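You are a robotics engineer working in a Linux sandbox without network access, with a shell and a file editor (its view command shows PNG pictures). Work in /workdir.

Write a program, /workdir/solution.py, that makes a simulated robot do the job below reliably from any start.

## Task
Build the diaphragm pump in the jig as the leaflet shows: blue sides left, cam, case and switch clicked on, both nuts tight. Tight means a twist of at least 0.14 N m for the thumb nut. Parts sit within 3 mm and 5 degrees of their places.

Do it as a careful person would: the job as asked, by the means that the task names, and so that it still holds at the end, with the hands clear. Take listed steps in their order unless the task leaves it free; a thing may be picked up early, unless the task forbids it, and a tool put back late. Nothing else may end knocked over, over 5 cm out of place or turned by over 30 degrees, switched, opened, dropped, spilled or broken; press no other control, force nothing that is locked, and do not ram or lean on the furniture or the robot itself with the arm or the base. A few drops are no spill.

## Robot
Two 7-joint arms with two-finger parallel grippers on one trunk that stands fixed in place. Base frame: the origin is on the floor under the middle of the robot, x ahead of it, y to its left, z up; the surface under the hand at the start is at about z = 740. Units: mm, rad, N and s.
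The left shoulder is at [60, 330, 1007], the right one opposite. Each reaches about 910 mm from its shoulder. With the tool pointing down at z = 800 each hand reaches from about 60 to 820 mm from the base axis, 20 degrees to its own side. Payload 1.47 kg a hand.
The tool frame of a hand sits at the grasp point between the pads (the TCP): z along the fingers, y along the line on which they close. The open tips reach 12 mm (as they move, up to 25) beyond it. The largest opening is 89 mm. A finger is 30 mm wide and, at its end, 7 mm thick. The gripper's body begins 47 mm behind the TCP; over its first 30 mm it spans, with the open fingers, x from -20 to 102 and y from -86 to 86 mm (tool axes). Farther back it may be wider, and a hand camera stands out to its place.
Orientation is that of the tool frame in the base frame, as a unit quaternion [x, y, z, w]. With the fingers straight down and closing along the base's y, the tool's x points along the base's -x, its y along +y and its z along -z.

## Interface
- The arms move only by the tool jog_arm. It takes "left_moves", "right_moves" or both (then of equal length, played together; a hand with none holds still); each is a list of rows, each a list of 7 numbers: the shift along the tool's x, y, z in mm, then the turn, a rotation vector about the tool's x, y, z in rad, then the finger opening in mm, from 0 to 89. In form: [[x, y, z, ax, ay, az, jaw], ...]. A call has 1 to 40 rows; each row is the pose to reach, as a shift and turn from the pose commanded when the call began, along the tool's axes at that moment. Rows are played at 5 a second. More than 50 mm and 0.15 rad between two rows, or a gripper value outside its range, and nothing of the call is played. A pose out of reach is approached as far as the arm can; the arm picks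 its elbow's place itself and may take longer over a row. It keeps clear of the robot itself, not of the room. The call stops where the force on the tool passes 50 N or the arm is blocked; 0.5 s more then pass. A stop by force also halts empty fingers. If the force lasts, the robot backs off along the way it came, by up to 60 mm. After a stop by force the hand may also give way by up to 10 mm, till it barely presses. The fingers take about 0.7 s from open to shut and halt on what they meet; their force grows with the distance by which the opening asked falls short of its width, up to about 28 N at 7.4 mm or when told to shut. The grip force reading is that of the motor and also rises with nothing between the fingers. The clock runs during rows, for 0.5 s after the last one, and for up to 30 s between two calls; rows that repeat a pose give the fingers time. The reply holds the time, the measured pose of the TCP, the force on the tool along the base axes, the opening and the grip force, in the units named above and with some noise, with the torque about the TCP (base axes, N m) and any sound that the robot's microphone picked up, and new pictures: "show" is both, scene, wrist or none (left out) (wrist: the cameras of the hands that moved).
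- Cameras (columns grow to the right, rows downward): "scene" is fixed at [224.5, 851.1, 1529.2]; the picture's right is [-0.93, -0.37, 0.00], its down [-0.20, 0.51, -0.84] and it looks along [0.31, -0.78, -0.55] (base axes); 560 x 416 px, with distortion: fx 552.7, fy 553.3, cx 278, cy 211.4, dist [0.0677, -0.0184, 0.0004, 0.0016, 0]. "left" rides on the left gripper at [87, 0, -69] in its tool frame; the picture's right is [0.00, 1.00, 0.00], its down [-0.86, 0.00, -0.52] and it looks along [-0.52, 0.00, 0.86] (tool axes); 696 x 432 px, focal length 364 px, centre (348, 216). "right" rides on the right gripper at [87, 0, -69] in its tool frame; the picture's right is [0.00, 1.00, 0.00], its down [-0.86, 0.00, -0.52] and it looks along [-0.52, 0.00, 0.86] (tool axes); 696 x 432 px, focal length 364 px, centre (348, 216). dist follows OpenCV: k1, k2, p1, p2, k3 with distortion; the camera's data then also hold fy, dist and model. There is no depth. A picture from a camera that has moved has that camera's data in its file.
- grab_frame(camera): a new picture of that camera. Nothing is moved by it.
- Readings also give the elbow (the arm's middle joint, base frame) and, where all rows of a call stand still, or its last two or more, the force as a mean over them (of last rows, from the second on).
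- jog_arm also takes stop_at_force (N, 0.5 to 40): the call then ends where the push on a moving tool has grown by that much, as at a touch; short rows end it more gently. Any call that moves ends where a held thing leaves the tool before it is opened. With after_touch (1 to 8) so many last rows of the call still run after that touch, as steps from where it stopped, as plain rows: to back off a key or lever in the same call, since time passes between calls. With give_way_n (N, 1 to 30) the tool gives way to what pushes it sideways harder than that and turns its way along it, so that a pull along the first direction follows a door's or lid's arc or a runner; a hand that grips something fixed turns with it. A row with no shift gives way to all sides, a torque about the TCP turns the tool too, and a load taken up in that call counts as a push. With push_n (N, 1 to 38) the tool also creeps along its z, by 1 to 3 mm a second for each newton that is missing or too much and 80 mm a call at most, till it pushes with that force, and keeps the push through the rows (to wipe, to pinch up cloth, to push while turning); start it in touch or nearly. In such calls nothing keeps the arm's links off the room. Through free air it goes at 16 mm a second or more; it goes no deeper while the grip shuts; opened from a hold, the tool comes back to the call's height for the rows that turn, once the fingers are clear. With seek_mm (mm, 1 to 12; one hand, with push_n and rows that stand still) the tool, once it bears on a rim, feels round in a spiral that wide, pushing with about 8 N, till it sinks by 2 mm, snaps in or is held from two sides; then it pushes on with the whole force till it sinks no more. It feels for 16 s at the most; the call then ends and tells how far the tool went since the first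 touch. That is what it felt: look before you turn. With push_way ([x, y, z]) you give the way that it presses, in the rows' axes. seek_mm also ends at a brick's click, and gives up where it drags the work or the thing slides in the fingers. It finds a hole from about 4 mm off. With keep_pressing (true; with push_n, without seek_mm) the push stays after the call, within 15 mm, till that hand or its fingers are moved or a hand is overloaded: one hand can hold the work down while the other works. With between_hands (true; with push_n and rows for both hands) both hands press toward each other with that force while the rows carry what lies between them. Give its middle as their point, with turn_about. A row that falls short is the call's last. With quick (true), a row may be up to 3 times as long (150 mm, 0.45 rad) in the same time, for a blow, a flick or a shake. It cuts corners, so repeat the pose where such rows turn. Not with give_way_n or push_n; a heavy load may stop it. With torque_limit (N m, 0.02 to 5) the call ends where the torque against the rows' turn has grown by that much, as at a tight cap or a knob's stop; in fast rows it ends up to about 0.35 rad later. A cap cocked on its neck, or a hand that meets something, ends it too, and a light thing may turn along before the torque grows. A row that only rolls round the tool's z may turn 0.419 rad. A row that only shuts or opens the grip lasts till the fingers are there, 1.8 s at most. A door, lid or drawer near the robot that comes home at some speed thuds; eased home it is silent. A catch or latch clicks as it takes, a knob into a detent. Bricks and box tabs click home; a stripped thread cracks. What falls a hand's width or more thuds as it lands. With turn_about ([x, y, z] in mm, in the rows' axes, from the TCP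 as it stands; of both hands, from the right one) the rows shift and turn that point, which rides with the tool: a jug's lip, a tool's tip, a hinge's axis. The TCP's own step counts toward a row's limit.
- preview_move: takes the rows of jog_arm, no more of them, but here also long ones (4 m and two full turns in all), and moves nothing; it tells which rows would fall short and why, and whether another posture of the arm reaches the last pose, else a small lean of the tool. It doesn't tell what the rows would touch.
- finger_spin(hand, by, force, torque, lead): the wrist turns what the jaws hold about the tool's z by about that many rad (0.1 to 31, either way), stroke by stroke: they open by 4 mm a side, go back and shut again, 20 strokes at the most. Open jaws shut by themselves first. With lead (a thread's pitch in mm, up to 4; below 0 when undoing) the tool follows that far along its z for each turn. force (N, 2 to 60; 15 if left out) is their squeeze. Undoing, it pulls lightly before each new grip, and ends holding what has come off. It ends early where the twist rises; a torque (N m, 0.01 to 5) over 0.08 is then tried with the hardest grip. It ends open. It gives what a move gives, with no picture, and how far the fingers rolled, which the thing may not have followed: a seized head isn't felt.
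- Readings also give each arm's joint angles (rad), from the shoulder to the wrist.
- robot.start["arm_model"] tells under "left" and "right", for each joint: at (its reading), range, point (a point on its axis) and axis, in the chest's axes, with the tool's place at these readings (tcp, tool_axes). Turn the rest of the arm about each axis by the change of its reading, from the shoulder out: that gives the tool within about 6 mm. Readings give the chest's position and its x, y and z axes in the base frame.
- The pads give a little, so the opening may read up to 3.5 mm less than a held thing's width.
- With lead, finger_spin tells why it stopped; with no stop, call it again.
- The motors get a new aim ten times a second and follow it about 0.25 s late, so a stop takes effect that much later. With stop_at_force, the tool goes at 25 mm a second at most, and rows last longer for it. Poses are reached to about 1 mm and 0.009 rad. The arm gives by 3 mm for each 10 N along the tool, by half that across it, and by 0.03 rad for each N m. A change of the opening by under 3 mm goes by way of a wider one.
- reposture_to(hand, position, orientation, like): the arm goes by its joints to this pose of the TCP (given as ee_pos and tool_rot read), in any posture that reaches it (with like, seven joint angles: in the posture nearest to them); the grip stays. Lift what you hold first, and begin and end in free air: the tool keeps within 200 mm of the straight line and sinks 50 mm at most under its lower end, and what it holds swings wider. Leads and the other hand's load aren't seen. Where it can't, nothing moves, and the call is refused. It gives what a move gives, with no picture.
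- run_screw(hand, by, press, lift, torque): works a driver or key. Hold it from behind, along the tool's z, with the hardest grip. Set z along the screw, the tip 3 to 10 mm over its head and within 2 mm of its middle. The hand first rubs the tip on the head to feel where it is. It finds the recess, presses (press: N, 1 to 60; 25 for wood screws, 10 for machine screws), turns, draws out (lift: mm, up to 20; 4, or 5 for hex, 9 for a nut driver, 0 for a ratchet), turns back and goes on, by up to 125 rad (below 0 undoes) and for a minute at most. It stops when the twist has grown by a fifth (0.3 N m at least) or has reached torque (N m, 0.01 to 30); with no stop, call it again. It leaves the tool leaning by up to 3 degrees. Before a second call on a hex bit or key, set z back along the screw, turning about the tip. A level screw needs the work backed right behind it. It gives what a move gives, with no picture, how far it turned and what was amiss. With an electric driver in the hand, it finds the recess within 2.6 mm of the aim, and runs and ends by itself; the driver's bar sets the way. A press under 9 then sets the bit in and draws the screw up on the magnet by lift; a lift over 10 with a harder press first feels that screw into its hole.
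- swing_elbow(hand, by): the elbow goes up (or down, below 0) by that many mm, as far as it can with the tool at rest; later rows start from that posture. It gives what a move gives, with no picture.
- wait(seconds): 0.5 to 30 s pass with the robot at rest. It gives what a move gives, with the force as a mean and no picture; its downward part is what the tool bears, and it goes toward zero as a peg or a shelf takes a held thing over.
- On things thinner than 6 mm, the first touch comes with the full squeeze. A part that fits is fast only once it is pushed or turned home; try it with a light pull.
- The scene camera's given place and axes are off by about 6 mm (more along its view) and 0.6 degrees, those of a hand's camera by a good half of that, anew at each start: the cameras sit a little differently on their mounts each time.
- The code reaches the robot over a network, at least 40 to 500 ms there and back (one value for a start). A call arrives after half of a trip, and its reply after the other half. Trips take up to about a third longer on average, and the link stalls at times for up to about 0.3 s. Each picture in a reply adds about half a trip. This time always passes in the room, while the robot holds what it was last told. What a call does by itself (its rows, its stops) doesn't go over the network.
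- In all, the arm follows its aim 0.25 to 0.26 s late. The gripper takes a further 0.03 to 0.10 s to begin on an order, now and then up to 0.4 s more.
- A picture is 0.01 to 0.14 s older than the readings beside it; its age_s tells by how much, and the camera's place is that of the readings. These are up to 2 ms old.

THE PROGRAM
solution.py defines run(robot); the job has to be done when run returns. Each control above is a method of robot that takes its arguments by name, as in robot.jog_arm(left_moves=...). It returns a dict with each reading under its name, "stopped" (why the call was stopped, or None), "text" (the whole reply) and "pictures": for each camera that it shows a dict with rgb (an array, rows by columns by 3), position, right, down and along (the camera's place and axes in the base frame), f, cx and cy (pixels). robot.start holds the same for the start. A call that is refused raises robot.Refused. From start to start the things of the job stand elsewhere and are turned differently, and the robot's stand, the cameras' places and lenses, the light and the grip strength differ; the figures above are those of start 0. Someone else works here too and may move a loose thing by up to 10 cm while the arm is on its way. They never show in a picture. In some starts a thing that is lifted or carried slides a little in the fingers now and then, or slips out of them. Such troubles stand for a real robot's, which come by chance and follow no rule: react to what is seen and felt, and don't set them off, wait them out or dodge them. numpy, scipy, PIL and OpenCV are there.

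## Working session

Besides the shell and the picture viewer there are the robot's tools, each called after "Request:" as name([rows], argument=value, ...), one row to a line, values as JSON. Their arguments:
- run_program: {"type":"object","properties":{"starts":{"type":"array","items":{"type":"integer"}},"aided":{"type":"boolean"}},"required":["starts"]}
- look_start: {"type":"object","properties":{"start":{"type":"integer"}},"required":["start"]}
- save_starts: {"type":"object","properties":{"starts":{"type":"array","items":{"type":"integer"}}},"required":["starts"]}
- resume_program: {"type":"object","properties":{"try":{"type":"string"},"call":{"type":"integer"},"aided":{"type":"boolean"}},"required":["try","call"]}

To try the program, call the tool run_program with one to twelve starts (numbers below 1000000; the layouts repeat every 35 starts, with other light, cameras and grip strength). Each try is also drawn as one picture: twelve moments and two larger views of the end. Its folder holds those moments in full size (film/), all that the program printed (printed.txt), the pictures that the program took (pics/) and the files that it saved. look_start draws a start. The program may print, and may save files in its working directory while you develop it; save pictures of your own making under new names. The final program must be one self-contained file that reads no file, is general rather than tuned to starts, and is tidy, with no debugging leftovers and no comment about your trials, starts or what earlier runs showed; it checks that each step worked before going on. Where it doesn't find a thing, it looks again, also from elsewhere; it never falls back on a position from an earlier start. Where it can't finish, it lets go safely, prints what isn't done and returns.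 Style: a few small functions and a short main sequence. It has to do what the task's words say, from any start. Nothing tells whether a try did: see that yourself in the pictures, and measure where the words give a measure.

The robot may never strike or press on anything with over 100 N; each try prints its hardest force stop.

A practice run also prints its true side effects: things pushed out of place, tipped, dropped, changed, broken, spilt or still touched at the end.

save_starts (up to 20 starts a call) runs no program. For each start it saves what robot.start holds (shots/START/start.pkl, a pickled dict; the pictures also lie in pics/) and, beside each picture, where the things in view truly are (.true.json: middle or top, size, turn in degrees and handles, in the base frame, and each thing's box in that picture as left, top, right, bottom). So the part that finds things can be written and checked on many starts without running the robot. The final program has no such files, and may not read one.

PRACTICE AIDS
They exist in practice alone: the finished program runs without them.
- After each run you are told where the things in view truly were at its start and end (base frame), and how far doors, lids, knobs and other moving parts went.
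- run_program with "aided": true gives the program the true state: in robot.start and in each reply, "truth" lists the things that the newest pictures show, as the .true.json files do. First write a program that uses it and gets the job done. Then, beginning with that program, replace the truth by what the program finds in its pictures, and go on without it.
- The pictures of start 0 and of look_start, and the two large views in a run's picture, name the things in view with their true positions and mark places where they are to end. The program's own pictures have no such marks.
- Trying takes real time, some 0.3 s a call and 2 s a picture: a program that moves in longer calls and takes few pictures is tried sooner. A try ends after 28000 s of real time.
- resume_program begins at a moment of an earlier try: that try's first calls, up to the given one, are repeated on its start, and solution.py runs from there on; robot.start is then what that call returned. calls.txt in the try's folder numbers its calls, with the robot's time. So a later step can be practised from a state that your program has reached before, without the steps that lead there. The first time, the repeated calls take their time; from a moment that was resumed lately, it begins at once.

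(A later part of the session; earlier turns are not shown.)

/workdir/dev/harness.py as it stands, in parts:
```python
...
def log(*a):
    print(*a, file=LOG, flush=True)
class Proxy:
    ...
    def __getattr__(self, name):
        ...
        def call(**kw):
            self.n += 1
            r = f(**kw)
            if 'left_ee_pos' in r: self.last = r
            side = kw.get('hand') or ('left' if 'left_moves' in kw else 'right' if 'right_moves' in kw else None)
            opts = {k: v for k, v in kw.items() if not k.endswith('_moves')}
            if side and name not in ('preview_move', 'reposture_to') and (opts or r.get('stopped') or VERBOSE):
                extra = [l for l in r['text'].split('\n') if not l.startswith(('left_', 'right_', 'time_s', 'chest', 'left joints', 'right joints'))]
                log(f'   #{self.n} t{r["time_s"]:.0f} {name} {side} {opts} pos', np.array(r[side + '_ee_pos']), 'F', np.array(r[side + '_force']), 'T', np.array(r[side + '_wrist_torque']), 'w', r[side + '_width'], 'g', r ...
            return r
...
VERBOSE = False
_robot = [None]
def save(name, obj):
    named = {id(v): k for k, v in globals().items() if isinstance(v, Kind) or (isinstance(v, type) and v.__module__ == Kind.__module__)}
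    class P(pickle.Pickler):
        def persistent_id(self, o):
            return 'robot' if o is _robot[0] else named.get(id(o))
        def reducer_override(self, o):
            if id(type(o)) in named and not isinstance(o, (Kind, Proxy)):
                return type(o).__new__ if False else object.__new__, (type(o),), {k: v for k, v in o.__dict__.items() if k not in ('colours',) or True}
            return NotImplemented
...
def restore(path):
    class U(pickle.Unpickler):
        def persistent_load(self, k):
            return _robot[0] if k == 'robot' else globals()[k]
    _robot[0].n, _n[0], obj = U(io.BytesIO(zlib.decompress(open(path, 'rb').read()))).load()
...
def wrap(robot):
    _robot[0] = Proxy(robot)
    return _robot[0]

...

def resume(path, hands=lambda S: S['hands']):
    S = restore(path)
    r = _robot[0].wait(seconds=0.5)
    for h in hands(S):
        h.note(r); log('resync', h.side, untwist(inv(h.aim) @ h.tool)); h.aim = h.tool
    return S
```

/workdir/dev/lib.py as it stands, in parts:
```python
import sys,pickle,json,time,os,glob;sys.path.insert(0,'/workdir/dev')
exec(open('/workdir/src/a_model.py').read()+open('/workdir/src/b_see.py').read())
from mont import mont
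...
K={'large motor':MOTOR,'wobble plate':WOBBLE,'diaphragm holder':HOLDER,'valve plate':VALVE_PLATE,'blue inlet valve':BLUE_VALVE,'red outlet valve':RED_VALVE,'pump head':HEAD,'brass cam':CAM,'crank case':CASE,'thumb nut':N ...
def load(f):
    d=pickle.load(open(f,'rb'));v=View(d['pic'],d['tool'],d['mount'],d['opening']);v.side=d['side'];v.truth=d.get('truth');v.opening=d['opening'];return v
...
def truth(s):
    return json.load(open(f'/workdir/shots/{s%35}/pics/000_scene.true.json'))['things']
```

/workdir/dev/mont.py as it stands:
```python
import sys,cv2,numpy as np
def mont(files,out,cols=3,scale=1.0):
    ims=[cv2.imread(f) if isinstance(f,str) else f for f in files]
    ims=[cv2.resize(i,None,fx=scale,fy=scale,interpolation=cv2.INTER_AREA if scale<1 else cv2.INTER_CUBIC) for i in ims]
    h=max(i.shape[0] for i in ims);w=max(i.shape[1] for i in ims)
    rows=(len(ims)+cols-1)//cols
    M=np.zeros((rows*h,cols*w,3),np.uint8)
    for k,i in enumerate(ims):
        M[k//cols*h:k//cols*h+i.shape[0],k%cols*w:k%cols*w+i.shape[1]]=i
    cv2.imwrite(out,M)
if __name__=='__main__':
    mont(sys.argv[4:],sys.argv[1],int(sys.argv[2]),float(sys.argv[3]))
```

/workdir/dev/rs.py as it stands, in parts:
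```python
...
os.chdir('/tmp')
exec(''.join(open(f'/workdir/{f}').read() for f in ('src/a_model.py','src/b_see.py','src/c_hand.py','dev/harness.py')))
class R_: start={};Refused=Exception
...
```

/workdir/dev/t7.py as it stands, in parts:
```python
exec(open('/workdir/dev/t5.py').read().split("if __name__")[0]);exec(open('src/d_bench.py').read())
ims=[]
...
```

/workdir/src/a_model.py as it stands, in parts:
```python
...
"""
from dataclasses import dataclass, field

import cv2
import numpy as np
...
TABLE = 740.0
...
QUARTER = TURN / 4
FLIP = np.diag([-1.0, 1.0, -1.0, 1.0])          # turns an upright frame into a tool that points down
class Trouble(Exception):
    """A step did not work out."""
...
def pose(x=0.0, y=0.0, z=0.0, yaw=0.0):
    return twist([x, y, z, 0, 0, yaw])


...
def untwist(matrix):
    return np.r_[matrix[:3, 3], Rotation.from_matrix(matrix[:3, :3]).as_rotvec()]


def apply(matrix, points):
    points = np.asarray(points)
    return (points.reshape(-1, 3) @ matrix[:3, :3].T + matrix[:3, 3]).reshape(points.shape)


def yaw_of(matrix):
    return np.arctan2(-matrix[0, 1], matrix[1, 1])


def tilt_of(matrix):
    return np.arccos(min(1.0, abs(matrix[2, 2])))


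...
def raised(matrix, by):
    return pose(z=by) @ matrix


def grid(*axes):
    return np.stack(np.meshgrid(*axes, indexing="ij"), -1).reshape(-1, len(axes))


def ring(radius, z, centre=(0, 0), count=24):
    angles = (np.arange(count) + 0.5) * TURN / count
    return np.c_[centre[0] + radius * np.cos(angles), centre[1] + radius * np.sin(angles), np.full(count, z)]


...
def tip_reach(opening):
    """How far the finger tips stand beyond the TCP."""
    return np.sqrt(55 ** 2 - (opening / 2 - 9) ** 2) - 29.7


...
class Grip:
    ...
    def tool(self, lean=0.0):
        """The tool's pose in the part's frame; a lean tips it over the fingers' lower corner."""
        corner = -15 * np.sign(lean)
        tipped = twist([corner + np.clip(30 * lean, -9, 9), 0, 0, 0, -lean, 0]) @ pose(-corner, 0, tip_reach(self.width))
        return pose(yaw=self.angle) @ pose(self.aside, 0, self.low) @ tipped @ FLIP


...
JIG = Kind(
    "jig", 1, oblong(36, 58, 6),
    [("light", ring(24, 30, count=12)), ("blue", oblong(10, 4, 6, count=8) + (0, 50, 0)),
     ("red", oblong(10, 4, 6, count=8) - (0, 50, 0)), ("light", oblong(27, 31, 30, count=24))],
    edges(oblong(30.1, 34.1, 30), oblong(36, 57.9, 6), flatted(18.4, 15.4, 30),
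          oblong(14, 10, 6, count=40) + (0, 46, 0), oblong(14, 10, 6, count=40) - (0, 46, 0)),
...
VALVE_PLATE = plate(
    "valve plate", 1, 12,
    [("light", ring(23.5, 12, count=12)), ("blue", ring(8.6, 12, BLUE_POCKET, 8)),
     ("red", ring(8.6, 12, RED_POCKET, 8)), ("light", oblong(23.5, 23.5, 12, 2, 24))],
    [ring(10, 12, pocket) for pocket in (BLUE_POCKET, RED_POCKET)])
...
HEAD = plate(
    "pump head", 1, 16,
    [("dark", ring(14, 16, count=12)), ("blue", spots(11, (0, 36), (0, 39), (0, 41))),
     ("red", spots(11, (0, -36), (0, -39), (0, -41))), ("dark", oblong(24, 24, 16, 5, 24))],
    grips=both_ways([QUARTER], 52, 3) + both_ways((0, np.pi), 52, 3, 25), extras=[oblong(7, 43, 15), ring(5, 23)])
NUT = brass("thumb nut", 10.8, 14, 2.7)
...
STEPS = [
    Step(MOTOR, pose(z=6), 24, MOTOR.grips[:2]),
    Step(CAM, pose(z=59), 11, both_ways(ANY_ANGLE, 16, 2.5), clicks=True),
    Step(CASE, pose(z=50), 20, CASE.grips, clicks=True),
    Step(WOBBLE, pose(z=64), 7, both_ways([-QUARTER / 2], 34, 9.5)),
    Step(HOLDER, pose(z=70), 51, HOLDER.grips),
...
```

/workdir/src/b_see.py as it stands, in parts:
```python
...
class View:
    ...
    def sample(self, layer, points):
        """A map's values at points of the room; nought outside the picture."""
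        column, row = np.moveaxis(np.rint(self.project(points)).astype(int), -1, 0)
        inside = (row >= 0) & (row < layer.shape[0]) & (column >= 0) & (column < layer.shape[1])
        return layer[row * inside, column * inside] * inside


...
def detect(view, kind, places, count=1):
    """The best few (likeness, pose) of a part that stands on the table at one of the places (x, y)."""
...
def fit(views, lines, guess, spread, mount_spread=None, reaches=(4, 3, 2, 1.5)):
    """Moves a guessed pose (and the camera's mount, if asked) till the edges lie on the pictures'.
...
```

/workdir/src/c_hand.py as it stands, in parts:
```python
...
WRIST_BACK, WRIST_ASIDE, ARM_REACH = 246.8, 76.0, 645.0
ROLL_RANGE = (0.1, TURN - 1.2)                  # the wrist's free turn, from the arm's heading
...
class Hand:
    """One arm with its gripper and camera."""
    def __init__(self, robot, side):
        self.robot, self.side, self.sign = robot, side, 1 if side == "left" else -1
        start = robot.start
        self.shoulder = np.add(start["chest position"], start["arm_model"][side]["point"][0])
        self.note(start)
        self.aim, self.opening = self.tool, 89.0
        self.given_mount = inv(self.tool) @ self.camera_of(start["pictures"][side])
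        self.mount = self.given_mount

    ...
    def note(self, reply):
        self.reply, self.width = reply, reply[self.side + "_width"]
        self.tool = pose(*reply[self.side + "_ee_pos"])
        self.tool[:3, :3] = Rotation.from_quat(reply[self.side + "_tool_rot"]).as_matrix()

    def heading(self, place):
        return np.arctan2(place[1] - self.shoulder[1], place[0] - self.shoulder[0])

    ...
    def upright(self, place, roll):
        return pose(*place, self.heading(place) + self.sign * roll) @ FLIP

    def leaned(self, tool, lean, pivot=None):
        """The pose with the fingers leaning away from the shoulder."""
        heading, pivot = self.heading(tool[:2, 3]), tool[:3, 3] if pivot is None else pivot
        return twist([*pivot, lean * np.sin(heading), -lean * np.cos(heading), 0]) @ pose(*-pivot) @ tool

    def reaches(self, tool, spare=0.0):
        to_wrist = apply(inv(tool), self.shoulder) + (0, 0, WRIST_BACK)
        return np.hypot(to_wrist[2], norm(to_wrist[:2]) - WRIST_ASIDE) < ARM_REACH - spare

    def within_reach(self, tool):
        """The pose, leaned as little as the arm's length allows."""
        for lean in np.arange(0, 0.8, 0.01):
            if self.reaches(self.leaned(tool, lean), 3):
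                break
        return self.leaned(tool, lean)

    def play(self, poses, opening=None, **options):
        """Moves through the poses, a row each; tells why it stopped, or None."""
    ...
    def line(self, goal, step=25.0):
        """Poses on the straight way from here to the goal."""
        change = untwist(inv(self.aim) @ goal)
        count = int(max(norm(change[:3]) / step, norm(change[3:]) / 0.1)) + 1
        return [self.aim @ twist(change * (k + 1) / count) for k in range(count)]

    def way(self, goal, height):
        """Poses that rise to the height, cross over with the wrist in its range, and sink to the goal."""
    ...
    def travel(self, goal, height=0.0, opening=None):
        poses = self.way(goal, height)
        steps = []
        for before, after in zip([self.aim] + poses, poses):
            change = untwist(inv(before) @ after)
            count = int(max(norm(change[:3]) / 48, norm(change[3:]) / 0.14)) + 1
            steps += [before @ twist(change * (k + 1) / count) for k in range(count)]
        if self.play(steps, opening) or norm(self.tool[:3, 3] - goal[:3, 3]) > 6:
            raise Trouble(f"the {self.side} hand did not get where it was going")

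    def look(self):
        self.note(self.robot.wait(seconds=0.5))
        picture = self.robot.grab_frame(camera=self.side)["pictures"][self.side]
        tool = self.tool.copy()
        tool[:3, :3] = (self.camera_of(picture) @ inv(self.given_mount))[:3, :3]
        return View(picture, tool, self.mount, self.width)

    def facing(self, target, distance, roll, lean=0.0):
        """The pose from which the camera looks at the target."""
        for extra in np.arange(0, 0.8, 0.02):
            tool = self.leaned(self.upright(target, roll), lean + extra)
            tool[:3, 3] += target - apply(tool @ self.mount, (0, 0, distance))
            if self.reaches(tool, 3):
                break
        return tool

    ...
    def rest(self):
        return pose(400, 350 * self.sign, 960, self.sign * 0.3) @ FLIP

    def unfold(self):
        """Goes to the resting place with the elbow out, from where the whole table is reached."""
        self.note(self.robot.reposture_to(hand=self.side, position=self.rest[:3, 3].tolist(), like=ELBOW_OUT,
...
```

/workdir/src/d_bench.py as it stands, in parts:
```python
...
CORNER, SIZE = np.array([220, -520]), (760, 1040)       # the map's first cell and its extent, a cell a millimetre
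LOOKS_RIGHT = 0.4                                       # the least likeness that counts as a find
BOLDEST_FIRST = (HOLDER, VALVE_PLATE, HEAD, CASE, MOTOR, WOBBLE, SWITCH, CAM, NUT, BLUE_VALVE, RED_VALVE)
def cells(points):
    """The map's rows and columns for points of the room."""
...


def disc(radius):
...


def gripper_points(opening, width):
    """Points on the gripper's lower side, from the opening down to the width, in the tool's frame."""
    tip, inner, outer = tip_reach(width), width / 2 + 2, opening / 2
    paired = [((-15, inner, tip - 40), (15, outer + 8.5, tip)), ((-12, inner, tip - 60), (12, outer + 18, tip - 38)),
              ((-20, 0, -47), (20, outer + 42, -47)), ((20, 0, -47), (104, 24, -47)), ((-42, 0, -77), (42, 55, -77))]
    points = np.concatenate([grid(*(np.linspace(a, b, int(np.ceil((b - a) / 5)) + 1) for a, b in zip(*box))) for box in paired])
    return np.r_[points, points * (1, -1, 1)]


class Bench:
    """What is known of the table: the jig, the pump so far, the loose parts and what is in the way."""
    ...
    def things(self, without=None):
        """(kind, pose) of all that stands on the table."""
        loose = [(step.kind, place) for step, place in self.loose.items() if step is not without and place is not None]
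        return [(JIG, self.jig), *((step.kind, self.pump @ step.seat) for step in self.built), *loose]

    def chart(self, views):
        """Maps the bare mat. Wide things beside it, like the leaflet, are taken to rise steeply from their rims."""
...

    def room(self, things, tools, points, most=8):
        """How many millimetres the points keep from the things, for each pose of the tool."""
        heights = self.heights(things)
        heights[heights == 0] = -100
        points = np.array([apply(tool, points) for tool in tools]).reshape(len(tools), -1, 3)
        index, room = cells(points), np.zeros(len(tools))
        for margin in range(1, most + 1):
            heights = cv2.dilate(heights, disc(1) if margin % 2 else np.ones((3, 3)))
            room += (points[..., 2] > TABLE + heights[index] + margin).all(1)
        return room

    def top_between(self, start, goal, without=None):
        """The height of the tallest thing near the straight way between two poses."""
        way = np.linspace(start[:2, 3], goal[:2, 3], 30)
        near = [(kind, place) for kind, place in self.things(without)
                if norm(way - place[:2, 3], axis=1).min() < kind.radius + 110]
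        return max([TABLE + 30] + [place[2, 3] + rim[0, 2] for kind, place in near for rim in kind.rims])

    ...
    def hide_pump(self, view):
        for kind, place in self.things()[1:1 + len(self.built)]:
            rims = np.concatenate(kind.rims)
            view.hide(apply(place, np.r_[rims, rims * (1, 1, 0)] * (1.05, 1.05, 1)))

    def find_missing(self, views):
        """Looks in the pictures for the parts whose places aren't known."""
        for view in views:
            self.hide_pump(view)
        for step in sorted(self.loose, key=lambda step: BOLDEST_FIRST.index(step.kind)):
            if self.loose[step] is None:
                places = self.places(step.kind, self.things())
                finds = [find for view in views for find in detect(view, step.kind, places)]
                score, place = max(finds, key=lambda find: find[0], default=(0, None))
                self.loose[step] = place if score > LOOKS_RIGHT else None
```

```bash
cd /workdir; python - <<'E'
p='src/a_model.py'; s=open(p).read()
s=s.replace("np.clip(30 * lean, -9, 9)","np.clip(30 * lean, -10, 10)")
s=s.replace("from dataclasses import dataclass, field\n","from dataclasses import dataclass, field\nfrom itertools import product\n")
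open(p,'w').write(s)

p='src/c_hand.py'; s=open(p).read()
s=s.replace('''        self.note(start)
        self.aim, self.opening = self.tool, 89.0
''','''        self.heard = []
        self.note(start)
        self.aim, self.opening = self.tool, 89.0
''')
s=s.replace('''        self.tool[:3, :3] = Rotation.from_quat(reply[self.side + "_tool_rot"]).as_matrix()
''','''        self.tool[:3, :3] = Rotation.from_quat(reply[self.side + "_tool_rot"]).as_matrix()
        self.heard += [word for word in ("snap", "pop") if word in str(reply.get("heard"))]
''')
s=s.replace('''    def reaches(self, tool, spare=0.0):
        to_wrist = apply(inv(tool), self.shoulder) + (0, 0, WRIST_BACK)
        return np.hypot(to_wrist[2], norm(to_wrist[:2]) - WRIST_ASIDE) < ARM_REACH - spare
''','''    def slack(self, tool):
        """How much of the arm's length is left over at a pose."""
        to_wrist = apply(inv(tool), self.shoulder) + (0, 0, WRIST_BACK)
        return ARM_REACH - np.hypot(to_wrist[2], norm(to_wrist[:2]) - WRIST_ASIDE)

    def strain(self, tool):
        """How awkward a pose is for the arm; infinite if it can't be taken."""
        roll, slack, camera_height = self.roll(tool), self.slack(tool), apply(tool, (104, 0, -47))[2]
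        if not ROLL_RANGE[0] < roll < ROLL_RANGE[1] or slack < 4 or camera_height < TABLE + 15:
            return np.inf
        return 0.2 * abs(roll - 1.5) + 20 / slack + 5 * tilt_of(tool)
''')
s=s.replace("if self.reaches(self.leaned(tool, lean), 3):","if self.slack(self.leaned(tool, lean)) > 3:").replace("if self.reaches(tool, 3):","if self.slack(tool) > 3:")
s=s.replace('''        if self.play(steps, opening) or norm(self.tool[:3, 3] - goal[:3, 3]) > 6:
            raise Trouble(f"the {self.side} hand did not get where it was going")
''','''        if self.play(steps + [goal], opening):
            raise Trouble(f"the {self.side} hand was stopped on its way")
        self.settle(goal, 3)

    def settle(self, goal, within=0.5):
        """Corrects what is left between the tool and the goal."""
        for _ in range(4):
            error = untwist(inv(goal) @ self.tool)
            if norm(error[:3]) < within and norm(error[3:]) < 0.02 * within:
                return
            self.aim = self.tool
            self.play(self.line(goal, 10) + [goal])
        if norm(error[:3]) > 5 or norm(error[3:]) > 0.06:
            raise Trouble(f"the {self.side} hand did not get where it was going")

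    def lower(self, goal, force):
        """Goes to the goal slowly; tells whether it met something on the way."""
        return bool(self.play(self.line(goal, 4) + [goal], stop_at_force=force))

    def rise(self, by):
        self.play(self.line(self.within_reach(raised(self.aim, by)), 12))

    def set_opening(self, opening):
        self.play([self.aim] * 4, opening)

    def holds(self, width):
        return abs(self.width - width) < 3.5 and self.reply[self.side + "_grasp_force"] > 10
''')
s=s.replace("return pose(400, 350 * self.sign, 960, self.sign * 0.3) @ FLIP","return pose(380, 390 * self.sign, 960, self.sign * 0.5) @ FLIP")
open(p,'w').write(s)

p='src/d_bench.py'; s=open(p).read()
a=s.index("    def room(self");b=s.index("    def top_between")
s=s[:a]+'''    def gauge(self, without):
        """A function that tells how many millimetres, up to eight, some points keep from the other things."""
        heights, layers = self.heights(self.things(without)), []
        heights[heights == 0] = -100
        for margin in range(1, 9):
            heights = cv2.dilate(heights, disc(1) if margin % 2 else np.ones((3, 3)))
            layers.append(TABLE + heights + margin)
        layers = np.dstack(layers)
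        return lambda points: (points[:, 2:] > layers[cells(points)]).all(0).sum()

    def free_spots(self, step):
        """Places of bare mat between the jig and the robot, the roomiest first."""
        free = self.mat & (self.heights(self.things(step)) == 0)
        room = cv2.distanceTransform(np.uint8(free), cv2.DIST_L2, 5) - step.kind.radius
        places = self.jig[:2, 3] + grid(np.arange(-280, -40, 20), np.arange(-260, 180, 20))
        places = places[room[cells(places)] > 20]
        worth = np.minimum(room[cells(places)], 60) - 0.1 * norm(places - self.jig[:2, 3] + (180, 60), axis=1)
        return [pose(x, y, TABLE) for x, y in places[np.argsort(-worth)]]

'''+s[b:]
s=s.replace('''    def top_between(self, start, goal, without=None):''','''    def top_between(self, start, goal):''').replace("for kind, place in self.things(without)\n                if norm(way","for kind, place in self.things()\n                if norm(way")
a=s.index("    def find_missing")
s=s[:a]+'''    def update(self, views):
        """Forgets the places at which the pictures show bare mat, and looks for the parts that have none."""
        for view in views:
            self.hide_pump(view)
        for step, place in self.loose.items():
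            if place is not None:
                top = apply(place, ring(0.6 * step.kind.radius, step.kind.height))
                if any(view.sample(view.colours["mat"], top).mean() > 0.75 for view in views):
                    self.loose[step] = None
        for step in sorted(self.loose, key=lambda step: BOLDEST_FIRST.index(step.kind)):
            if self.loose[step] is None:
                self.loose[step] = self.find(step, views)

    def find(self, step, views, around=None, radius=None):
        """The pose of a loose part in the pictures, or None."""
        places = self.places(step.kind, self.things(step), around, radius)
        finds = [find for view in views for find in detect(view, step.kind, places)]
        score, place = max(finds, key=lambda find: find[0], default=(0, None))
        return place if score > LOOKS_RIGHT else None
'''
s=s.replace('''        return [(JIG, self.jig), *((step''','''        return [(JIG, self.jig), *((step''')
open(p,'w').write(s)
E
cat > src/e_plan.py <<'E'


# ---------------------------------------------------------------- planning

SPARE = 13                                      # how much wider than a part the fingers come down
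LEANS = (0, 0.15, -0.15, 0.3, -0.3, 0.45, -0.45, 0.6, -0.6)


@dataclass
class Hold:
    """A hand's hold on a part."""
    hand: Hand
    width: float
    tool: np.ndarray                # the tool's pose in the part's frame
    place: np.ndarray               # the part's pose on the table
    cost: float


def effort(hand, gauge, width, tool):
    """What it costs to bring the open fingers to a pose; infinite if the arm or the room falls short."""
    strain = hand.strain(tool)
    room = gauge(apply(tool, gripper_points(width + SPARE, width))) if strain < np.inf else 0
    return strain + 0.2 * (8 - room) ** 2 if room > 1 else np.inf


def best_first(holds):
    return sorted((hold for hold in holds if hold.cost < np.inf), key=lambda hold: hold.cost)


def seating_holds(hands, gauge, step, place, seat):
    """The holds with which a part can go from its place right to its seat."""
    holds = []
    for hand, grip in product(hands, step.grips):
        tool = grip.tool()
        seating = hand.strain(raised(seat, step.entry + 5) @ tool)
        if seating < np.inf:
            holds += [Hold(hand, grip.width, tool, place @ turn, seating + effort(hand, gauge, grip.width, place @ turn @ tool))
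                      for turn in step.kind.turns]
    return best_first(holds)


def carrying_holds(hands, gauge, kind, place):
    """All holds with which a part can be taken from its place, with a leaning hand if need be."""
    return best_first(Hold(hand, grip.width, grip.tool(lean), place @ turn, effort(hand, gauge, grip.width, place @ turn @ grip.tool(lean)))
                      for hand, grip, lean, turn in product(hands, kind.grips, LEANS, kind.turns))


def plan(hands, bench, step):
    """The hold to take a part with, and None or the place to set it down at for a better hold."""
    gauge, place, seat = bench.gauge(step), bench.loose[step], bench.pump @ step.seat
    direct = seating_holds(hands, gauge, step, place, seat)
    carrying = [] if direct and direct[0].cost < 5 else carrying_holds(hands, gauge, step.kind, place)
    if direct and (not carrying or direct[0].cost < carrying[0].cost + 4):
        return direct[0], None
    for hold, spot in product(carrying[:3], bench.free_spots(step)[:25]):
        turn = hold.hand.heading(spot[:2, 3]) - hold.hand.heading(place[:2, 3])
        for extra in (0, 0.5, -0.5, 1, -1, 1.6, -1.6, 2.3, -2.3, 3.1):
            goal = spot @ pose(yaw=yaw_of(hold.place) + turn + extra)
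            if effort(hold.hand, gauge, hold.width, goal @ hold.tool) < 5:
                onward = seating_holds(hands, gauge, step, goal, seat)
                if onward and onward[0].cost < 4:
                    return hold, goal
    if direct:
        return direct[0], None
    raise Trouble(f"there is no room to take hold of the {step.kind.name}")
E
python - <<'E'
p='/workdir/src/d_bench.py'; s=open(p).read()
s=s.replace("def gripper_points(","@cache\ndef gripper_points(")
open(p,'w').write(s)
p='/workdir/src/a_model.py'; s=open(p).read()
s=s.replace("from itertools import product\n","from functools import cache\nfrom itertools import product\n")
open(p,'w').write(s)
E
cat > dev/t8.py <<'E'
exec(open('/workdir/dev/lib.py').read())
exec(''.join(open(f'src/{f}.py').read() for f in('c_hand','d_bench','e_plan')))
cal=pickle.load(open('dev/cal7.pkl','rb'))
JG={2:(660,25),17:(610,25),19:(660,125),20:(660,25),21:(660,-25),26:(660,125),30:(660,25)}
for s in ([int(a) for a in sys.argv[1:]] or range(35)):
    class R: start=pickle.load(open(f'shots/{s}/start.pkl','rb'))
    hands=[Hand(R,x) for x in('left','right')]
    T=truth(s);w=[t for t in T if t['name']=='piped intake weight']
    j=np.array(JG[s]) if s in JG else (cal[s,'left'][0][:2,3] if (s,'left') in cal else np.array(w[0]['centre'][:2])-(47,289))
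    B=Bench();B.jig=B.pump=pose(*j,TABLE)
    X,Y=np.meshgrid(CORNER[0]+np.arange(SIZE[0])-j[0],CORNER[1]+np.arange(SIZE[1])-j[1],indexing='ij')
    B.mat=(X<185)&(Y>-360)&(Y<235)&(X+j[0]>280);B.slopes=np.float32((10+1.7*cv2.distanceTransform(np.uint8(~B.mat),cv2.DIST_L2,5))*~B.mat)
    left=[t for t in T if t['name'] in K]
    for st in STEPS:
        t=next(t for t in left if K[t['name']] is st.kind);left.remove(t)
        B.loose[st]=pose(*t['centre'][:2],TABLE,np.radians(t['yaw'])+(QUARTER if st.kind in(HEAD,VALVE_PLATE) else 0))
    out=[];t0=time.time()
    for st in STEPS:
        o=''
        for k in range(4):
            try: h,g=plan(hands,B,st)
            except Trouble as e: o+='NONE';break
            o+=f"{h.hand.side[0]}{h.cost:.1f}"
            if g is None: break
            o+=f"~{tilt_of(h.tool):.2f}>";B.loose[st]=g
        out.append(o);del B.loose[st];B.built.append(st)
    print(s,j.round(),' '.join(out),round(time.time()-t0))
E
export OMP_NUM_THREADS=1 OPENBLAS_NUM_THREADS=1; python dev/t8.py
```

```text
0 [660. -25.] l1.9 l2.4~0.30>r0.6 l1.6 r0.6 r1.0 r3.1 r1.4 r0.8 r1.2 r0.7 r1.0 r0.8 6
1 [660. 125.] l0.4 l0.6 l0.6 l0.6 l0.5 r0.6~0.00>l1.0 l0.5 l0.5 l2.3~0.30>l0.8 l0.4 l0.6 r0.1~0.00>l0.6 6
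2 [660  25] l1.0 r2.4~0.30>l0.6 l0.9 r2.0 l1.1 l2.5~0.30>l1.3 l0.9 l1.2 r0.5~0.00>l1.4 l0.5 l3.8 r2.3 5
3 [610.  25.] l1.7 l2.4 l0.6 l1.0 l0.5 l0.7 r0.9 r3.1 NONE l0.5 r1.4 r0.5 4
4 [610.  25.] l0.5 l1.6~0.15>l0.4 l0.6 l0.8 l0.7 r1.3 l0.5 r1.0 r0.6 l0.5 r0.6 r0.6 5
5 [610. 125.] l0.6 l0.5 l0.5 l5.6 l0.5 l1.3 l1.1 l0.3 r0.2~0.00>l0.5 l0.3 l0.4 l0.7 4
6 [610. -25.] l0.9 l0.8 l4.1~0.15>r0.4 r0.5 l0.7 r0.6 l1.2 r1.0 r1.2~0.00>r1.1 r0.4 r0.4 r0.4 4
7 [660. 125.] l3.3~0.45>l0.5 l0.7 l1.7~0.15>l0.6 l0.7 l0.6 r0.8~0.00>l0.6 l0.6 r0.2~0.00>l0.4 l0.8 l0.4 l0.6 l0.7 5
8 [660. 125.] l2.4~0.30>l0.5 l1.9 l0.5 l0.8 l0.6 r1.5~0.15>l0.8 l0.5 l3.0~0.45>l0.4 r0.5~0.00>l0.9 l0.6 l0.6 l0.9 4
9 [610.  75.] l0.7 l0.9 l0.5 r1.5 l0.4 l0.7 l2.8 l0.5 r1.9 l0.4 l0.5 r1.0 3
10 [610. 125.] l0.6 l0.9 l0.6 l0.5 l0.5 l1.1 l1.0 l0.6 l1.2 l0.3 l0.4 r0.5~0.00>l0.5 3
11 [660. -25.] l2.1 l2.3~0.30>r0.6 l1.5 r2.2~0.30>r0.6 r1.1 r1.0 l1.6 l3.3~0.45>r0.7 r1.2 r0.7 r2.6 r0.8 6
12 [610. -25.] l2.5 r1.8~0.15>r0.4 l0.8 r3.8 r0.6 l1.5 l0.7 r0.7 l0.7 r0.7 r0.4 r0.5 5
13 [660.  25.] l0.9 l3.3~0.45>l0.6 l0.9 l0.9 l1.1 r2.6 l0.8 r1.1 r2.2~0.30>l1.0 l1.0 r0.3~0.00>l2.9 r2.3 5
14 [660.  25.] l0.9 l3.0~0.45>l0.6 l0.9 l0.8 l1.0 l1.2 l2.3~0.30>l0.8 r2.3 l1.7 l0.5 l3.6 r2.4 4
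15 [610.  25.] l1.0~0.15>r0.6 l1.9 l0.7 r0.6 l0.6 r3.6 r1.0 l1.0 l1.3~0.00>l0.5 l0.8 l0.5 r0.6 3
16 [660. -25.] r2.3~0.30>r0.9 l4.5~0.60>r0.6 l1.6 r1.0 r1.5 r1.1 r1.3 r0.8 r1.1 r0.7 r1.0 r0.8 5
17 [610  25] r0.6 l0.4 l0.7 l2.1 l0.6 r0.9 l1.0 l0.5 r1.0 r0.5 l1.2 r0.5 3
18 [610. -75.] l1.1 l1.1 l1.0 r0.3 r0.5 r3.8 r0.9 r0.5 r0.6 r0.4 r0.6 r0.4 3
19 [660 125] l2.0 l2.8~0.30>l0.4 l0.7 l0.6 l0.9 r1.5~0.15>l0.6 l0.5 l0.6 l0.7 l0.4 l0.6 l0.8 4
20 [660  25] l0.7 l2.1~0.15>l0.6 NONE l0.9 NONE r1.7~0.15>l0.9 l1.5 l2.8~0.30>l0.7 l0.9 l0.5 r2.1~0.15>l3.0 l1.1 7
21 [660 -25] r2.2~0.30>r0.8 l1.4 l2.5~0.30>r0.9 l1.9~0.15>r0.6 r0.9 r1.1 l1.6 l2.8 r1.2 r1.6 r1.3 r1.0 4
22 [610. 125.] l0.7 l0.5 l0.4 l0.5 l0.5 r2.2~0.30>l0.8 l0.4 l0.8 r0.2~0.00>l1.0 l0.3 l0.4 l0.7 3
23 [660.  25.] r4.2 l1.1 l0.9 l0.9 l0.9 r2.9 l0.7 r1.5 r2.4 l0.7 l3.4 r2.3 3
24 [610.  75.] l1.6~0.15>l0.5 l0.6 l0.7 l2.7 l0.8 l0.4 r5.5~0.60>l0.4 l0.4 r1.5 l0.4 l1.0 r1.0 4
25 [610.  25.] l0.9 l1.0 l0.7 l1.6~0.15>r0.5 l0.6 r1.0 l0.5 l0.4 r0.5~0.00>l1.1 r0.5 l0.5 r1.8 5
26 [660 125] NONE l0.8 l0.6 l0.6 l0.6 l1.2 l0.6 l1.8 l0.9 r1.6~0.15>l0.4 l1.8~0.15>l0.6 r0.2~0.00>l0.6 6
27 [610.  25.] l0.8 l0.9 NONE NONE l0.6 r1.1 l0.4 r0.7 l4.8 l0.5 r0.7 r0.5 3
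28 [610.  75.] l0.6 l0.7 l0.7 l1.2 l0.5 r3.2 l0.4 l0.4 r1.7 l0.3 l0.5 r1.1 3
29 [660. -25.] l1.8 l1.7~0.15>r0.6 l1.4 r0.7 r1.0 l3.0~0.45>r1.3 r3.1~0.45>r1.3 r4.0 r1.2 r0.7 r1.0 r0.8 5
30 [660  25] l1.0 l1.0 NONE l2.4~0.30>l0.8 l0.9 r2.6~0.30>l0.9 l0.7 r1.1 r3.0 l0.7 r1.0~0.00>l2.9 r2.3 5
31 [610. 125.] l0.9 l0.5 l0.5 l0.5 l0.5 l2.2~0.30>l0.8 l0.5 l0.8 r0.9~0.00>l0.6 l0.4 l0.4 l0.8 3
32 [610.  25.] l0.7 l0.4 l0.5 r0.7 l0.6 l2.2~0.30>l0.5 l0.7 r0.7 r1.4 l0.4 r0.8 r1.6 3
33 [610. -75.] r0.6 l1.5~0.15>r0.3 l1.1 r0.4 l2.0 r1.5 r0.7 r0.5 r0.8~0.00>r0.4 r1.0 r0.4 r0.3 4
34 [660. 125.] r1.7~0.15>l0.6 l0.6 l3.7~0.15>l0.5 l0.6 l4.8 l0.8 r3.1~0.45>l0.5 l1.9 l1.0 l0.5 l0.6 l1.8 4
```

```bash
cd /workdir; cat > src/f_work.py <<'E'


# ---------------------------------------------------------------- the work

HOVER = 70
SURVEY = ((370, 260, 0.25, -0.3), (580, 260, 0.25, -0.1), (770, 250, 3, 0.5),
          (770, 70, 3, 0.5), (580, 70, 0.25, -0.1), (370, 70, 0.25, -0.3))       # x, y, roll and lean of each look
ROUND_THE_JIG = ((250, 0.2, 0), (180, 0.2, 0.3), (180, 0.9, 0), (190, 1.8, -0.2), (230, 1.8, 0.2), (180, 3, 0))


def spread(kind, shift, height, tilt):
    """How far off a guessed pose may be, for fit."""
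    return [shift, shift, height, tilt, tilt, 0.05 if kind.symmetry else 1e-6]


class Fitter:
    """The two hands at the bench."""

    def __init__(self, robot):
        self.hands = [Hand(robot, side) for side in ("left", "right")]
        self.bench, self.busy = Bench(), None

    def go(self, hand, goal, opening=None, load=25.0):
        """Takes a hand to the goal, with its load clear of all things and the other hand at rest."""
        if self.busy not in (None, hand):
            self.busy.travel(self.busy.rest)
        self.busy = hand
        top = TABLE + 90 if self.bench.jig is None else self.bench.top_between(hand.aim, goal)
        hand.travel(goal, top + load + 12, opening)

    def look_at(self, hand, target, distance, roll, lean=0.0):
        lowest = TABLE + 100 if self.bench.jig is None else self.bench.top_between(pose(*target), pose(*target)) + 35
        while hand.facing(target, distance, roll, lean)[2, 3] < lowest:
            distance += 5
        self.go(hand, hand.facing(target, distance, roll, lean), 89)
        return hand.look()

    def sweep(self, turn=0.0):
        """Pictures of the whole table, one after the other, each with its hand."""
        for hand, (x, y, roll, lean) in product(self.hands, SURVEY):
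            yield hand, self.look_at(hand, np.array([x, y * hand.sign, TABLE]), 260, roll + turn, lean)

    def survey(self):
        """Finds the jig, sets the cameras right by it, maps the table and finds the parts."""
        for turn in (0, 1.2):
            seen = list(self.sweep(turn))
            places = grid(np.arange(400, 800, 3), np.arange(-300, 300, 3))
            finds = [find for _, view in seen for find in detect(view, JIG, places)]
            score, guess = max(finds, key=lambda find: find[0], default=(0, None))
            if score > LOOKS_RIGHT:
                break
        else:
            raise Trouble("the jig was not found")
        jigs = [self.calibrate(hand, guess) for hand in self.hands[::-1]]
        self.bench.jig = self.bench.pump = pose(*(jigs[0] + jigs[1])[:2, 3] / 2, TABLE, yaw_of(jigs[0] + jigs[1]))
        for hand, view in seen:
            view.mount = hand.mount
        self.bench.chart([view for _, view in seen])
        self.bench.update([view for _, view in seen])

    def calibrate(self, hand, guess):
        """Finds from pictures of the jig how the hand's camera sits, and returns the jig's pose."""
        for turn in (0, 0.4, 0.8):
            views = [self.look_at(hand, guess[:3, 3] + (0, 0, 25), distance, roll + turn, lean) for distance, roll, lean in ROUND_THE_JIG]
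            jig, mount, met = fit(views, JIG.edges, guess, [8, 8, 1, 0.003, 0.003, 0.1], [4, 4, 4, 0.008, 0.008, 0.008],
                                  reaches=(12, 8, 6, 4, 3, 2, 1.5))
            trace_("calibrate", hand.side, untwist(jig), untwist(inv(hand.given_mount) @ mount) * (1, 1, 1, 1e3, 1e3, 1e3), met)
            if met > 0.33:
                hand.mount = mount
                return jig
        raise Trouble(f"the {hand.side} camera did not get a clear sight of the jig")

    def search(self, step):
        """Looks over the table till the part is found."""
        for turn in (0, 1.2):
            for _, view in self.sweep(turn):
                self.bench.update([view])
                if self.bench.loose[step] is not None:
                    return
        raise Trouble(f"the {step.kind.name} was not found")

    def approach(self, step):
        """Brings a hand over the part and makes sure of its place; returns the plan for it."""
        for _ in range(6):
            if self.bench.loose[step] is None:
                self.search(step)
            hold, goal = plan(self.hands, self.bench, step)
            hand, tool = hold.hand, hold.place @ hold.tool
            trace_("plan", step.kind.name, hand.side, untwist(hold.place), "roll", hand.roll(tool), "lean", tilt_of(tool), "cost", hold.cost, "goal", goal is not None and untwist(goal))
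            self.go(hand, hand.within_reach(raised(tool, HOVER)), hold.width + SPARE)
            view = hand.look()
            self.bench.update([view])
            place = self.bench.find(step, [view], hold.place, 8)
            if place is None:
                view = self.look_at(hand, hold.place[:3, 3], 280, 1.0 if hand.roll(tool) > 2 else 3.0, 0.2)
                self.bench.loose[step] = None
                self.bench.update([view])
                trace_("not there", self.bench.loose[step])
                continue
            place = min((place @ turn for turn in step.kind.turns), key=lambda turned: norm(untwist(inv(hold.place) @ turned)[3:]))
            place, _, met = fit([view], step.kind.edges, place, spread(step.kind, 2, 0.1, 0.001))
            self.bench.loose[step] = place = pose(*place[:2, 3], TABLE, yaw_of(place))
            trace_("hover", untwist(inv(hold.place) @ place), met)
            if abs(yaw_of(inv(hold.place) @ place)) < 0.15:
                hold.place = place
                return hold, goal
        raise Trouble(f"the {step.kind.name} is not where it seemed to be")

    def take(self, step, hold):
        """Picks the part up; returns its pose in the tool's frame."""
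        hand, tool = hold.hand, hold.place @ hold.tool
        if hand.lower(raised(tool, step.kind.height), 6) or hand.lower(tool, 6):
            raise Trouble(f"the fingers met something on the way to the {step.kind.name}")
        hand.settle(tool, 0.8)
        hand.set_opening(hold.width - 12)
        if not hand.holds(hold.width):
            raise Trouble(f"the fingers missed the {step.kind.name}")
        self.bench.loose[step] = None
        view = hand.look()
        place, _, met = fit([view], step.kind.edges, hold.place, spread(step.kind, 1.5, 0.2, 0.005), reaches=(6, 4, 3, 2, 1.5))
        trace_("taken", untwist(inv(hold.place) @ place), met, hand.width)
        return inv(view.tool) @ place

    def carry(self, step, hold, held, place):
        """Carries the part to a place in the air and checks how it lies in the fingers."""
        hand = hold.hand
        self.go(hand, place @ inv(held), load=hold.tool[2, 3])
        view = hand.look()
        seen, _, met = fit([view], step.kind.edges, view.tool @ held, spread(step.kind, 1.5, 0.4, 0.01), reaches=(6, 4, 3, 2, 1.5))
        slide = untwist(inv(view.tool @ held) @ seen)
        trace_("carried", slide * (1, 1, 1, 1e2, 1e2, 1e2), met, hand.width)
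        if not hand.holds(hold.width) or met < 0.25 or norm(slide[:3]) > 1.5 or norm(slide[3:5]) > 0.04:
            raise Trouble(f"the {step.kind.name} slid in the fingers")
        return inv(view.tool) @ seen

    def let_go(self, hold):
        """Takes the load off, opens the fingers and lifts them clear."""
        hand = hold.hand
        hand.aim = raised(hand.tool, np.clip(0.3 * hand.reply[hand.side + "_force"][2], 0, 6))
        hand.set_opening(hold.width + SPARE)
        hand.rise(HOVER)

    def set_down(self, step, hold, place):
        """Stands the part on the table."""
        hand, tool = hold.hand, place @ hold.tool
        self.go(hand, raised(tool, 15), load=hold.tool[2, 3] + 5)
        hand.lower(raised(tool, -2), 3)
        self.let_go(hold)
        self.bench.loose[step] = place

    def insert(self, step, hold, held):
        """Lowers the part into its seat, feeling for it where it catches, and clicks it on."""
        hand, seat = hold.hand, self.bench.pump @ step.seat
        floor = seat[2, 3] + (6 if step.kind is NUT else 0)
        held = self.carry(step, hold, held, raised(seat, step.entry + 5))
        hand.settle(raised(seat, step.entry + 3) @ inv(held))
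        hand.heard.clear()
        for _ in range(3):
            hand.lower(raised(seat, -1) @ inv(held), 4)
            short = (hand.tool @ held)[2, 3] - floor
            trace_("lowered", untwist(inv(seat) @ hand.tool @ held), hand.heard)
            if short < (3.5 if step.clicks else 1.5):
                break
            hand.play([hand.aim] * 2, push_n=8, seek_mm=4)
        else:
            raise Trouble(f"the {step.kind.name} does not go into its seat")
        for force in (8, 13, 18, 23) if step.clicks else ():
            if "snap" not in hand.heard:
                hand.play([hand.aim] * 5, push_n=force)
                trace_("pressed", untwist(inv(seat) @ hand.tool @ held), hand.heard)
        if step.clicks and "snap" not in hand.heard:
            raise Trouble(f"the {step.kind.name} did not click on")

    def tighten(self, step, hold):
        """Spins a nut down its stud till it is tight."""
        hand, seat = hold.hand, self.bench.pump @ step.seat
        for _ in range(6):
            hand.note(hand.robot.finger_spin(hand=hand.side, by=13, lead=0.8, torque=0.26))
            hand.aim = hand.tool
            if "twist" in (hand.reply["stopped"] or ""):
                return
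            height = max(hand.tool[2, 3], seat[2, 3] + 9 + tip_reach(hold.width))
            hand.settle(hand.upright((*seat[:2, 3], height), hand.roll(hand.tool)))
        raise Trouble("the thumb nut does not get tight")

    def inspect(self, step, hand):
        """Checks in two pictures that the part sits in its seat."""
        seat, roll = self.bench.pump @ step.seat, hand.roll(hand.tool)
        height = max(self.bench.top_between(seat, seat) + 30, seat[2, 3] + step.kind.height + 65)
        views = []
        for roll in (roll, roll + (1.4 if roll < 2 else -1.4)):
            self.go(hand, hand.within_reach(hand.upright((*seat[:2, 3], height), roll)), 89)
            views.append(hand.look())
        seen, _, met = fit(views, step.kind.edges, seat, spread(step.kind, 1.5, 1.5, 0.02), reaches=(8, 6, 4, 3, 2, 1.5))
        off = untwist(inv(self.bench.jig @ step.seat) @ seen)
        trace_("inspect", off * (1, 1, 1, 1e2, 1e2, 1e2), met)
        if met < 0.25 or norm(off[:2]) > 2.8 or abs(off[2]) > 2 or norm(off[3:]) > 0.08:
            raise Trouble(f"the {step.kind.name} does not sit right")
        if step.kind.symmetry:
            self.bench.pump = pose(*seen[:2, 3], TABLE, yaw_of(seen))

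    def fit_on(self, step):
        """Does one step of the leaflet, with more tries where something goes wrong."""
        for _ in range(8):
            hold, goal = self.approach(step)
            try:
                held = self.take(step, hold)
                if goal is not None:
                    self.carry(step, hold, held, raised(goal, 15))
                    self.set_down(step, hold, goal)
                    continue
                self.insert(step, hold, held)
            except Trouble as trouble:
                print(f"Trying again: {trouble}.")
                if hold.hand.holds(hold.width):
                    self.set_down(step, hold, hold.place)
                else:
                    hold.hand.rise(HOVER)
                continue
            if step.kind is NUT:
                self.tighten(step, hold)
            self.let_go(hold)
            del self.bench.loose[step]
            self.bench.built.append(step)
            self.inspect(step, hold.hand)
            return
        raise Trouble(f"the {step.kind.name} could not be fitted")


def run(robot):
    fitter = Fitter(robot)
    try:
        for hand in fitter.hands:
            hand.unfold()
        fitter.survey()
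        for step in STEPS:
            fitter.fit_on(step)
        print("The pump is built.")
    except Trouble as trouble:
        print(f"Stopped: {trouble}.")
    fitter.busy.travel(fitter.busy.rest)
E
cat > dev/hook.py <<'E'

def trace_(*a):
    log(f'[{_robot[0].n}]', *[round(float(x), 2) if isinstance(x, (float, np.floating)) else x for x in a])
_print = print
def print(*a, **k):
    log('PRINT', *a); _print(*a, **k)
_fit_on = Fitter.fit_on
def _saved_fit_on(self, step):
    save(f'step{STEPS.index(step)}', self)
    t = time.process_time()
    _fit_on(self, step)
    log(f'== done {step.kind.name}, cpu {time.process_time() - t:.0f}')
Fitter.fit_on = _saved_fit_on
_run = run
def run(robot):
    try:
        _run(wrap(robot))
    except Exception:
        log(traceback.format_exc()); raise
E
python - <<'E'
p='/workdir/dev/harness.py'; s=open(p).read()
s=s.replace("""    class P(pickle.Pickler):""","""    named.update({id(st): f'STEPS[{i}]' for i, st in enumerate(STEPS)})
    class P(pickle.Pickler):""")
s=s.replace("else globals()[k]","else eval(k, globals())")
s=s.replace("not isinstance(o, (Kind, Proxy))","not isinstance(o, (Kind, Proxy, Step))")
s=s.replace("if not l.startswith(('left_', 'right_', 'time_s', 'chest', 'left joints', 'right joints'))]","if not l.startswith(('left_', 'right_', 'time_s', 'chest', 'left joints', 'right joints'))]\n                extra = [l.replace('; the commanded pose is now the measured one', '') for l in extra]")
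s=s.replace("opts = {k: v for k, v in kw.items() if not k.endswith('_moves')}","opts = {k: v for k, v in kw.items() if not k.endswith('_moves') and k != 'hand'}")
s=s.replace("(opts or r.get('stopped') or VERBOSE)","(opts or r.get('stopped') or r.get('heard') or VERBOSE)")
s=s.replace("def resume(path, hands=lambda S: S['hands'])","def resume(path, hands=lambda S: S.hands)")
open(p,'w').write(s)
E
cat > dev/b.sh <<'E'
#!/bin/sh
cd /workdir; cat src/a_model.py src/b_see.py src/c_hand.py src/d_bench.py src/e_plan.py src/f_work.py dev/harness.py dev/hook.py "$@" > solution.py; python -m py_compile solution.py
E
sh dev/b.sh
```

```text
(no output)
```

Request:
run_program(starts=[17])

```text
start 17: the program crashed; ended at 13 s after 5 calls; force stops 0; side effects: none; picture: runs/022_start17/film.png
truly, at the start (base frame, mm): large motor middle [581.0, -147.0, 772.0], turned -167.0 degrees; wobble plate middle [671.0, 69.0, 748.0], turned 80.0 degrees; diaphragm holder middle [473.0, 26.0, 747.0], turned 2.0 degrees; valve plate middle [593.0, -245.0, 746.0], turned -8.0 degrees; blue inlet valve middle [664.0, 234.0, 748.0], turned 18.0 degrees; red outlet valve middle [526.0, -102.0, 748.0], turned 91.0 degrees; pump head middle [700.0, -178.0, 751.0], turned -130.0 degrees; brass cam middle [533.0, 98.0, 745.0], turned -111.0 degrees; crank case middle [634.0, 159.0, 775.0], turned -76.0 degrees; thumb nut middle [563.0, -87.0, 747.0], turned -178.0 degrees; thumb nut middle [617.0, -80.0, 747.0], turned 100.0 degrees; pressure switch middle [372.0, -151.0, 753.0], turned -121.0 degrees; short intake tube middle [662.0, 365.0, 760.0]; leaded lamp plate middle [717.0, 355.0, 770.0], turned -90.0 degrees; piped bottle collar middle [693.0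, 392.0, 770.0], turned -90.0 degrees; short feed tube middle [719.0, 400.0, 773.0]
truly, at the end (base frame, mm): large motor middle [581.0, -147.0, 772.0], turned -167.0 degrees; wobble plate middle [671.0, 69.0, 748.0], turned 80.0 degrees; diaphragm holder middle [473.0, 26.0, 747.0], turned 2.0 degrees; valve plate middle [593.0, -245.0, 746.0], turned -8.0 degrees; blue inlet valve middle [664.0, 234.0, 748.0], turned 18.0 degrees; red outlet valve middle [526.0, -102.0, 748.0], turned 91.0 degrees; pump head middle [700.0, -178.0, 751.0], turned -130.0 degrees; brass cam middle [533.0, 98.0, 745.0], turned -111.0 degrees; crank case middle [634.0, 159.0, 775.0], turned -76.0 degrees; thumb nut middle [563.0, -87.0, 747.0], turned -178.0 degrees; thumb nut middle [617.0, -80.0, 747.0], turned 100.0 degrees; pressure switch middle [372.0, -151.0, 753.0], turned -121.0 degrees; piped intake weight middle [657.0, 314.0, 757.0], turned 90.0 degrees; short intake tube middle [662.0, 365.0, 760.0]; piped bottle collar middle [693.0, 392.0, 770.0], turned -90.0 degrees; leaded lamp plate middle [717.0, 355.0, 770.0], turned -90.0 degrees
^^^^^^
  File "solution.py", line 1086, in print
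    log('PRINT', *a); _print(*a, **k)
    ~~~^^^^^^^^^^^^^
  File "solution.py", line 1014, in log
    print(*a, file=LOG, flush=True)
    ~~~~~^^^^^^^^^^^^^^^^^^^^^^^^^^
  File "solution.py", line 1086, in print
    log('PRINT', *a); _print(*a, **k)
    ~~~^^^^^^^^^^^^^
  File "solution.py", line 1014, in log
    print(*a, file=LOG, flush=True)
    ~~~~~^^^^^^^^^^^^^^^^^^^^^^^^^^
  File "solution.py", line 1086, in print
    log('PRINT', *a); _print(*a, **k)
    ~~~^^^^^^^^^^^^^
  File "solution.py", line 1014, in log
    print(*a, file=LOG, flush=True)
    ~~~~~^^^^^^^^^^^^^^^^^^^^^^^^^^
  File "solution.py", line 1086, in print
    log('PRINT', *a); _print(*a, **k)
    ~~~^^^^^^^^^^^^^
  File "solution.py", line 1014, in log
    print(*a, file=LOG, flush=True)
    ~~~~~^^^^^^^^^^^^^^^^^^^^^^^^^^
  File "solution.py", line 1086, in print
    log('PRINT', *a); _print(*a, **k)
    ~~~^^^^^^^^^^^^^
  File "solution.py", line 1014, in log
    print(*a, file=LOG, flush=True)
    ~~~~~^^^^^^^^^^^^^^^^^^^^^^^^^^
  File "solution.py", line 1086, in print
    log('PRINT', *a); _print(*a, **k)
    ~~~^^^^^^^^^^^^^
  File "solution.py", line 1014, in log
    print(*a, file=LOG, flush=True)
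    ~~~~~^^^^^^^^^^^^^^^^^^^^^^^^^^
  File "solution.py", line 1086, in print
    log('PRINT', *a); _print(*a, **k)
    ~~~^^^^^^^^^^^^^
  File "solution.py", line 1014, in log
    print(*a, file=LOG, flush=True)
    ~~~~~^^^^^^^^^^^^^^^^^^^^^^^^^^
  File "solution.py", line 1086, in print
    log('PRINT', *a); _print(*a, **k)
    ~~~^^^^^^^^^^^^^
  File "solution.py", line 1014, in log
    print(*a, file=LOG, flush=True)
    ~~~~~^^^^^^^^^^^^^^^^^^^^^^^^^^
  File "solution.py", line 1086, in print
    log('PRINT', *a); _print(*a, **k)
    ~~~^^^^^^^^^^^^^
  File "solution.py", line 1014, in log
    print(*a, file=LOG, flush=True)
    ~~~~~^^^^^^^^^^^^^^^^^^^^^^^^^^
  File "solution.py", line 1086, in print
    log('PRINT', *a); _print(*a, **k)
    ~~~^^^^^^^^^^^^^
  File "solution.py", line 1014, in log
    print(*a, file=LOG, flush=True)
    ~~~~~^^^^^^^^^^^^^^^^^^^^^^^^^^
  File "solution.py", line 1086, in print
    log('PRINT', *a); _print(*a, **k)
    ~~~^^^^^^^^^^^^^
  File "solution.py", line 1014, in log
    print(*a, file=LOG, flush=True)
    ~~~~~^^^^^^^^^^^^^^^^^^^^^^^^^^
  File "solution.py", line 1086, in print
    log('PRINT', *a); _print(*a, **k)
    ~~~^^^^^^^^^^^^^
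RecursionError: maximum recursion depth exceeded
```

```bash
cd /workdir; sed -i 's/    print(\*a, file=LOG, flush=True)/    LOG.write(" ".join(map(str, a)) + "\\n"); LOG.flush()/' dev/harness.py; sh dev/b.sh
```

```text
(no output)
```

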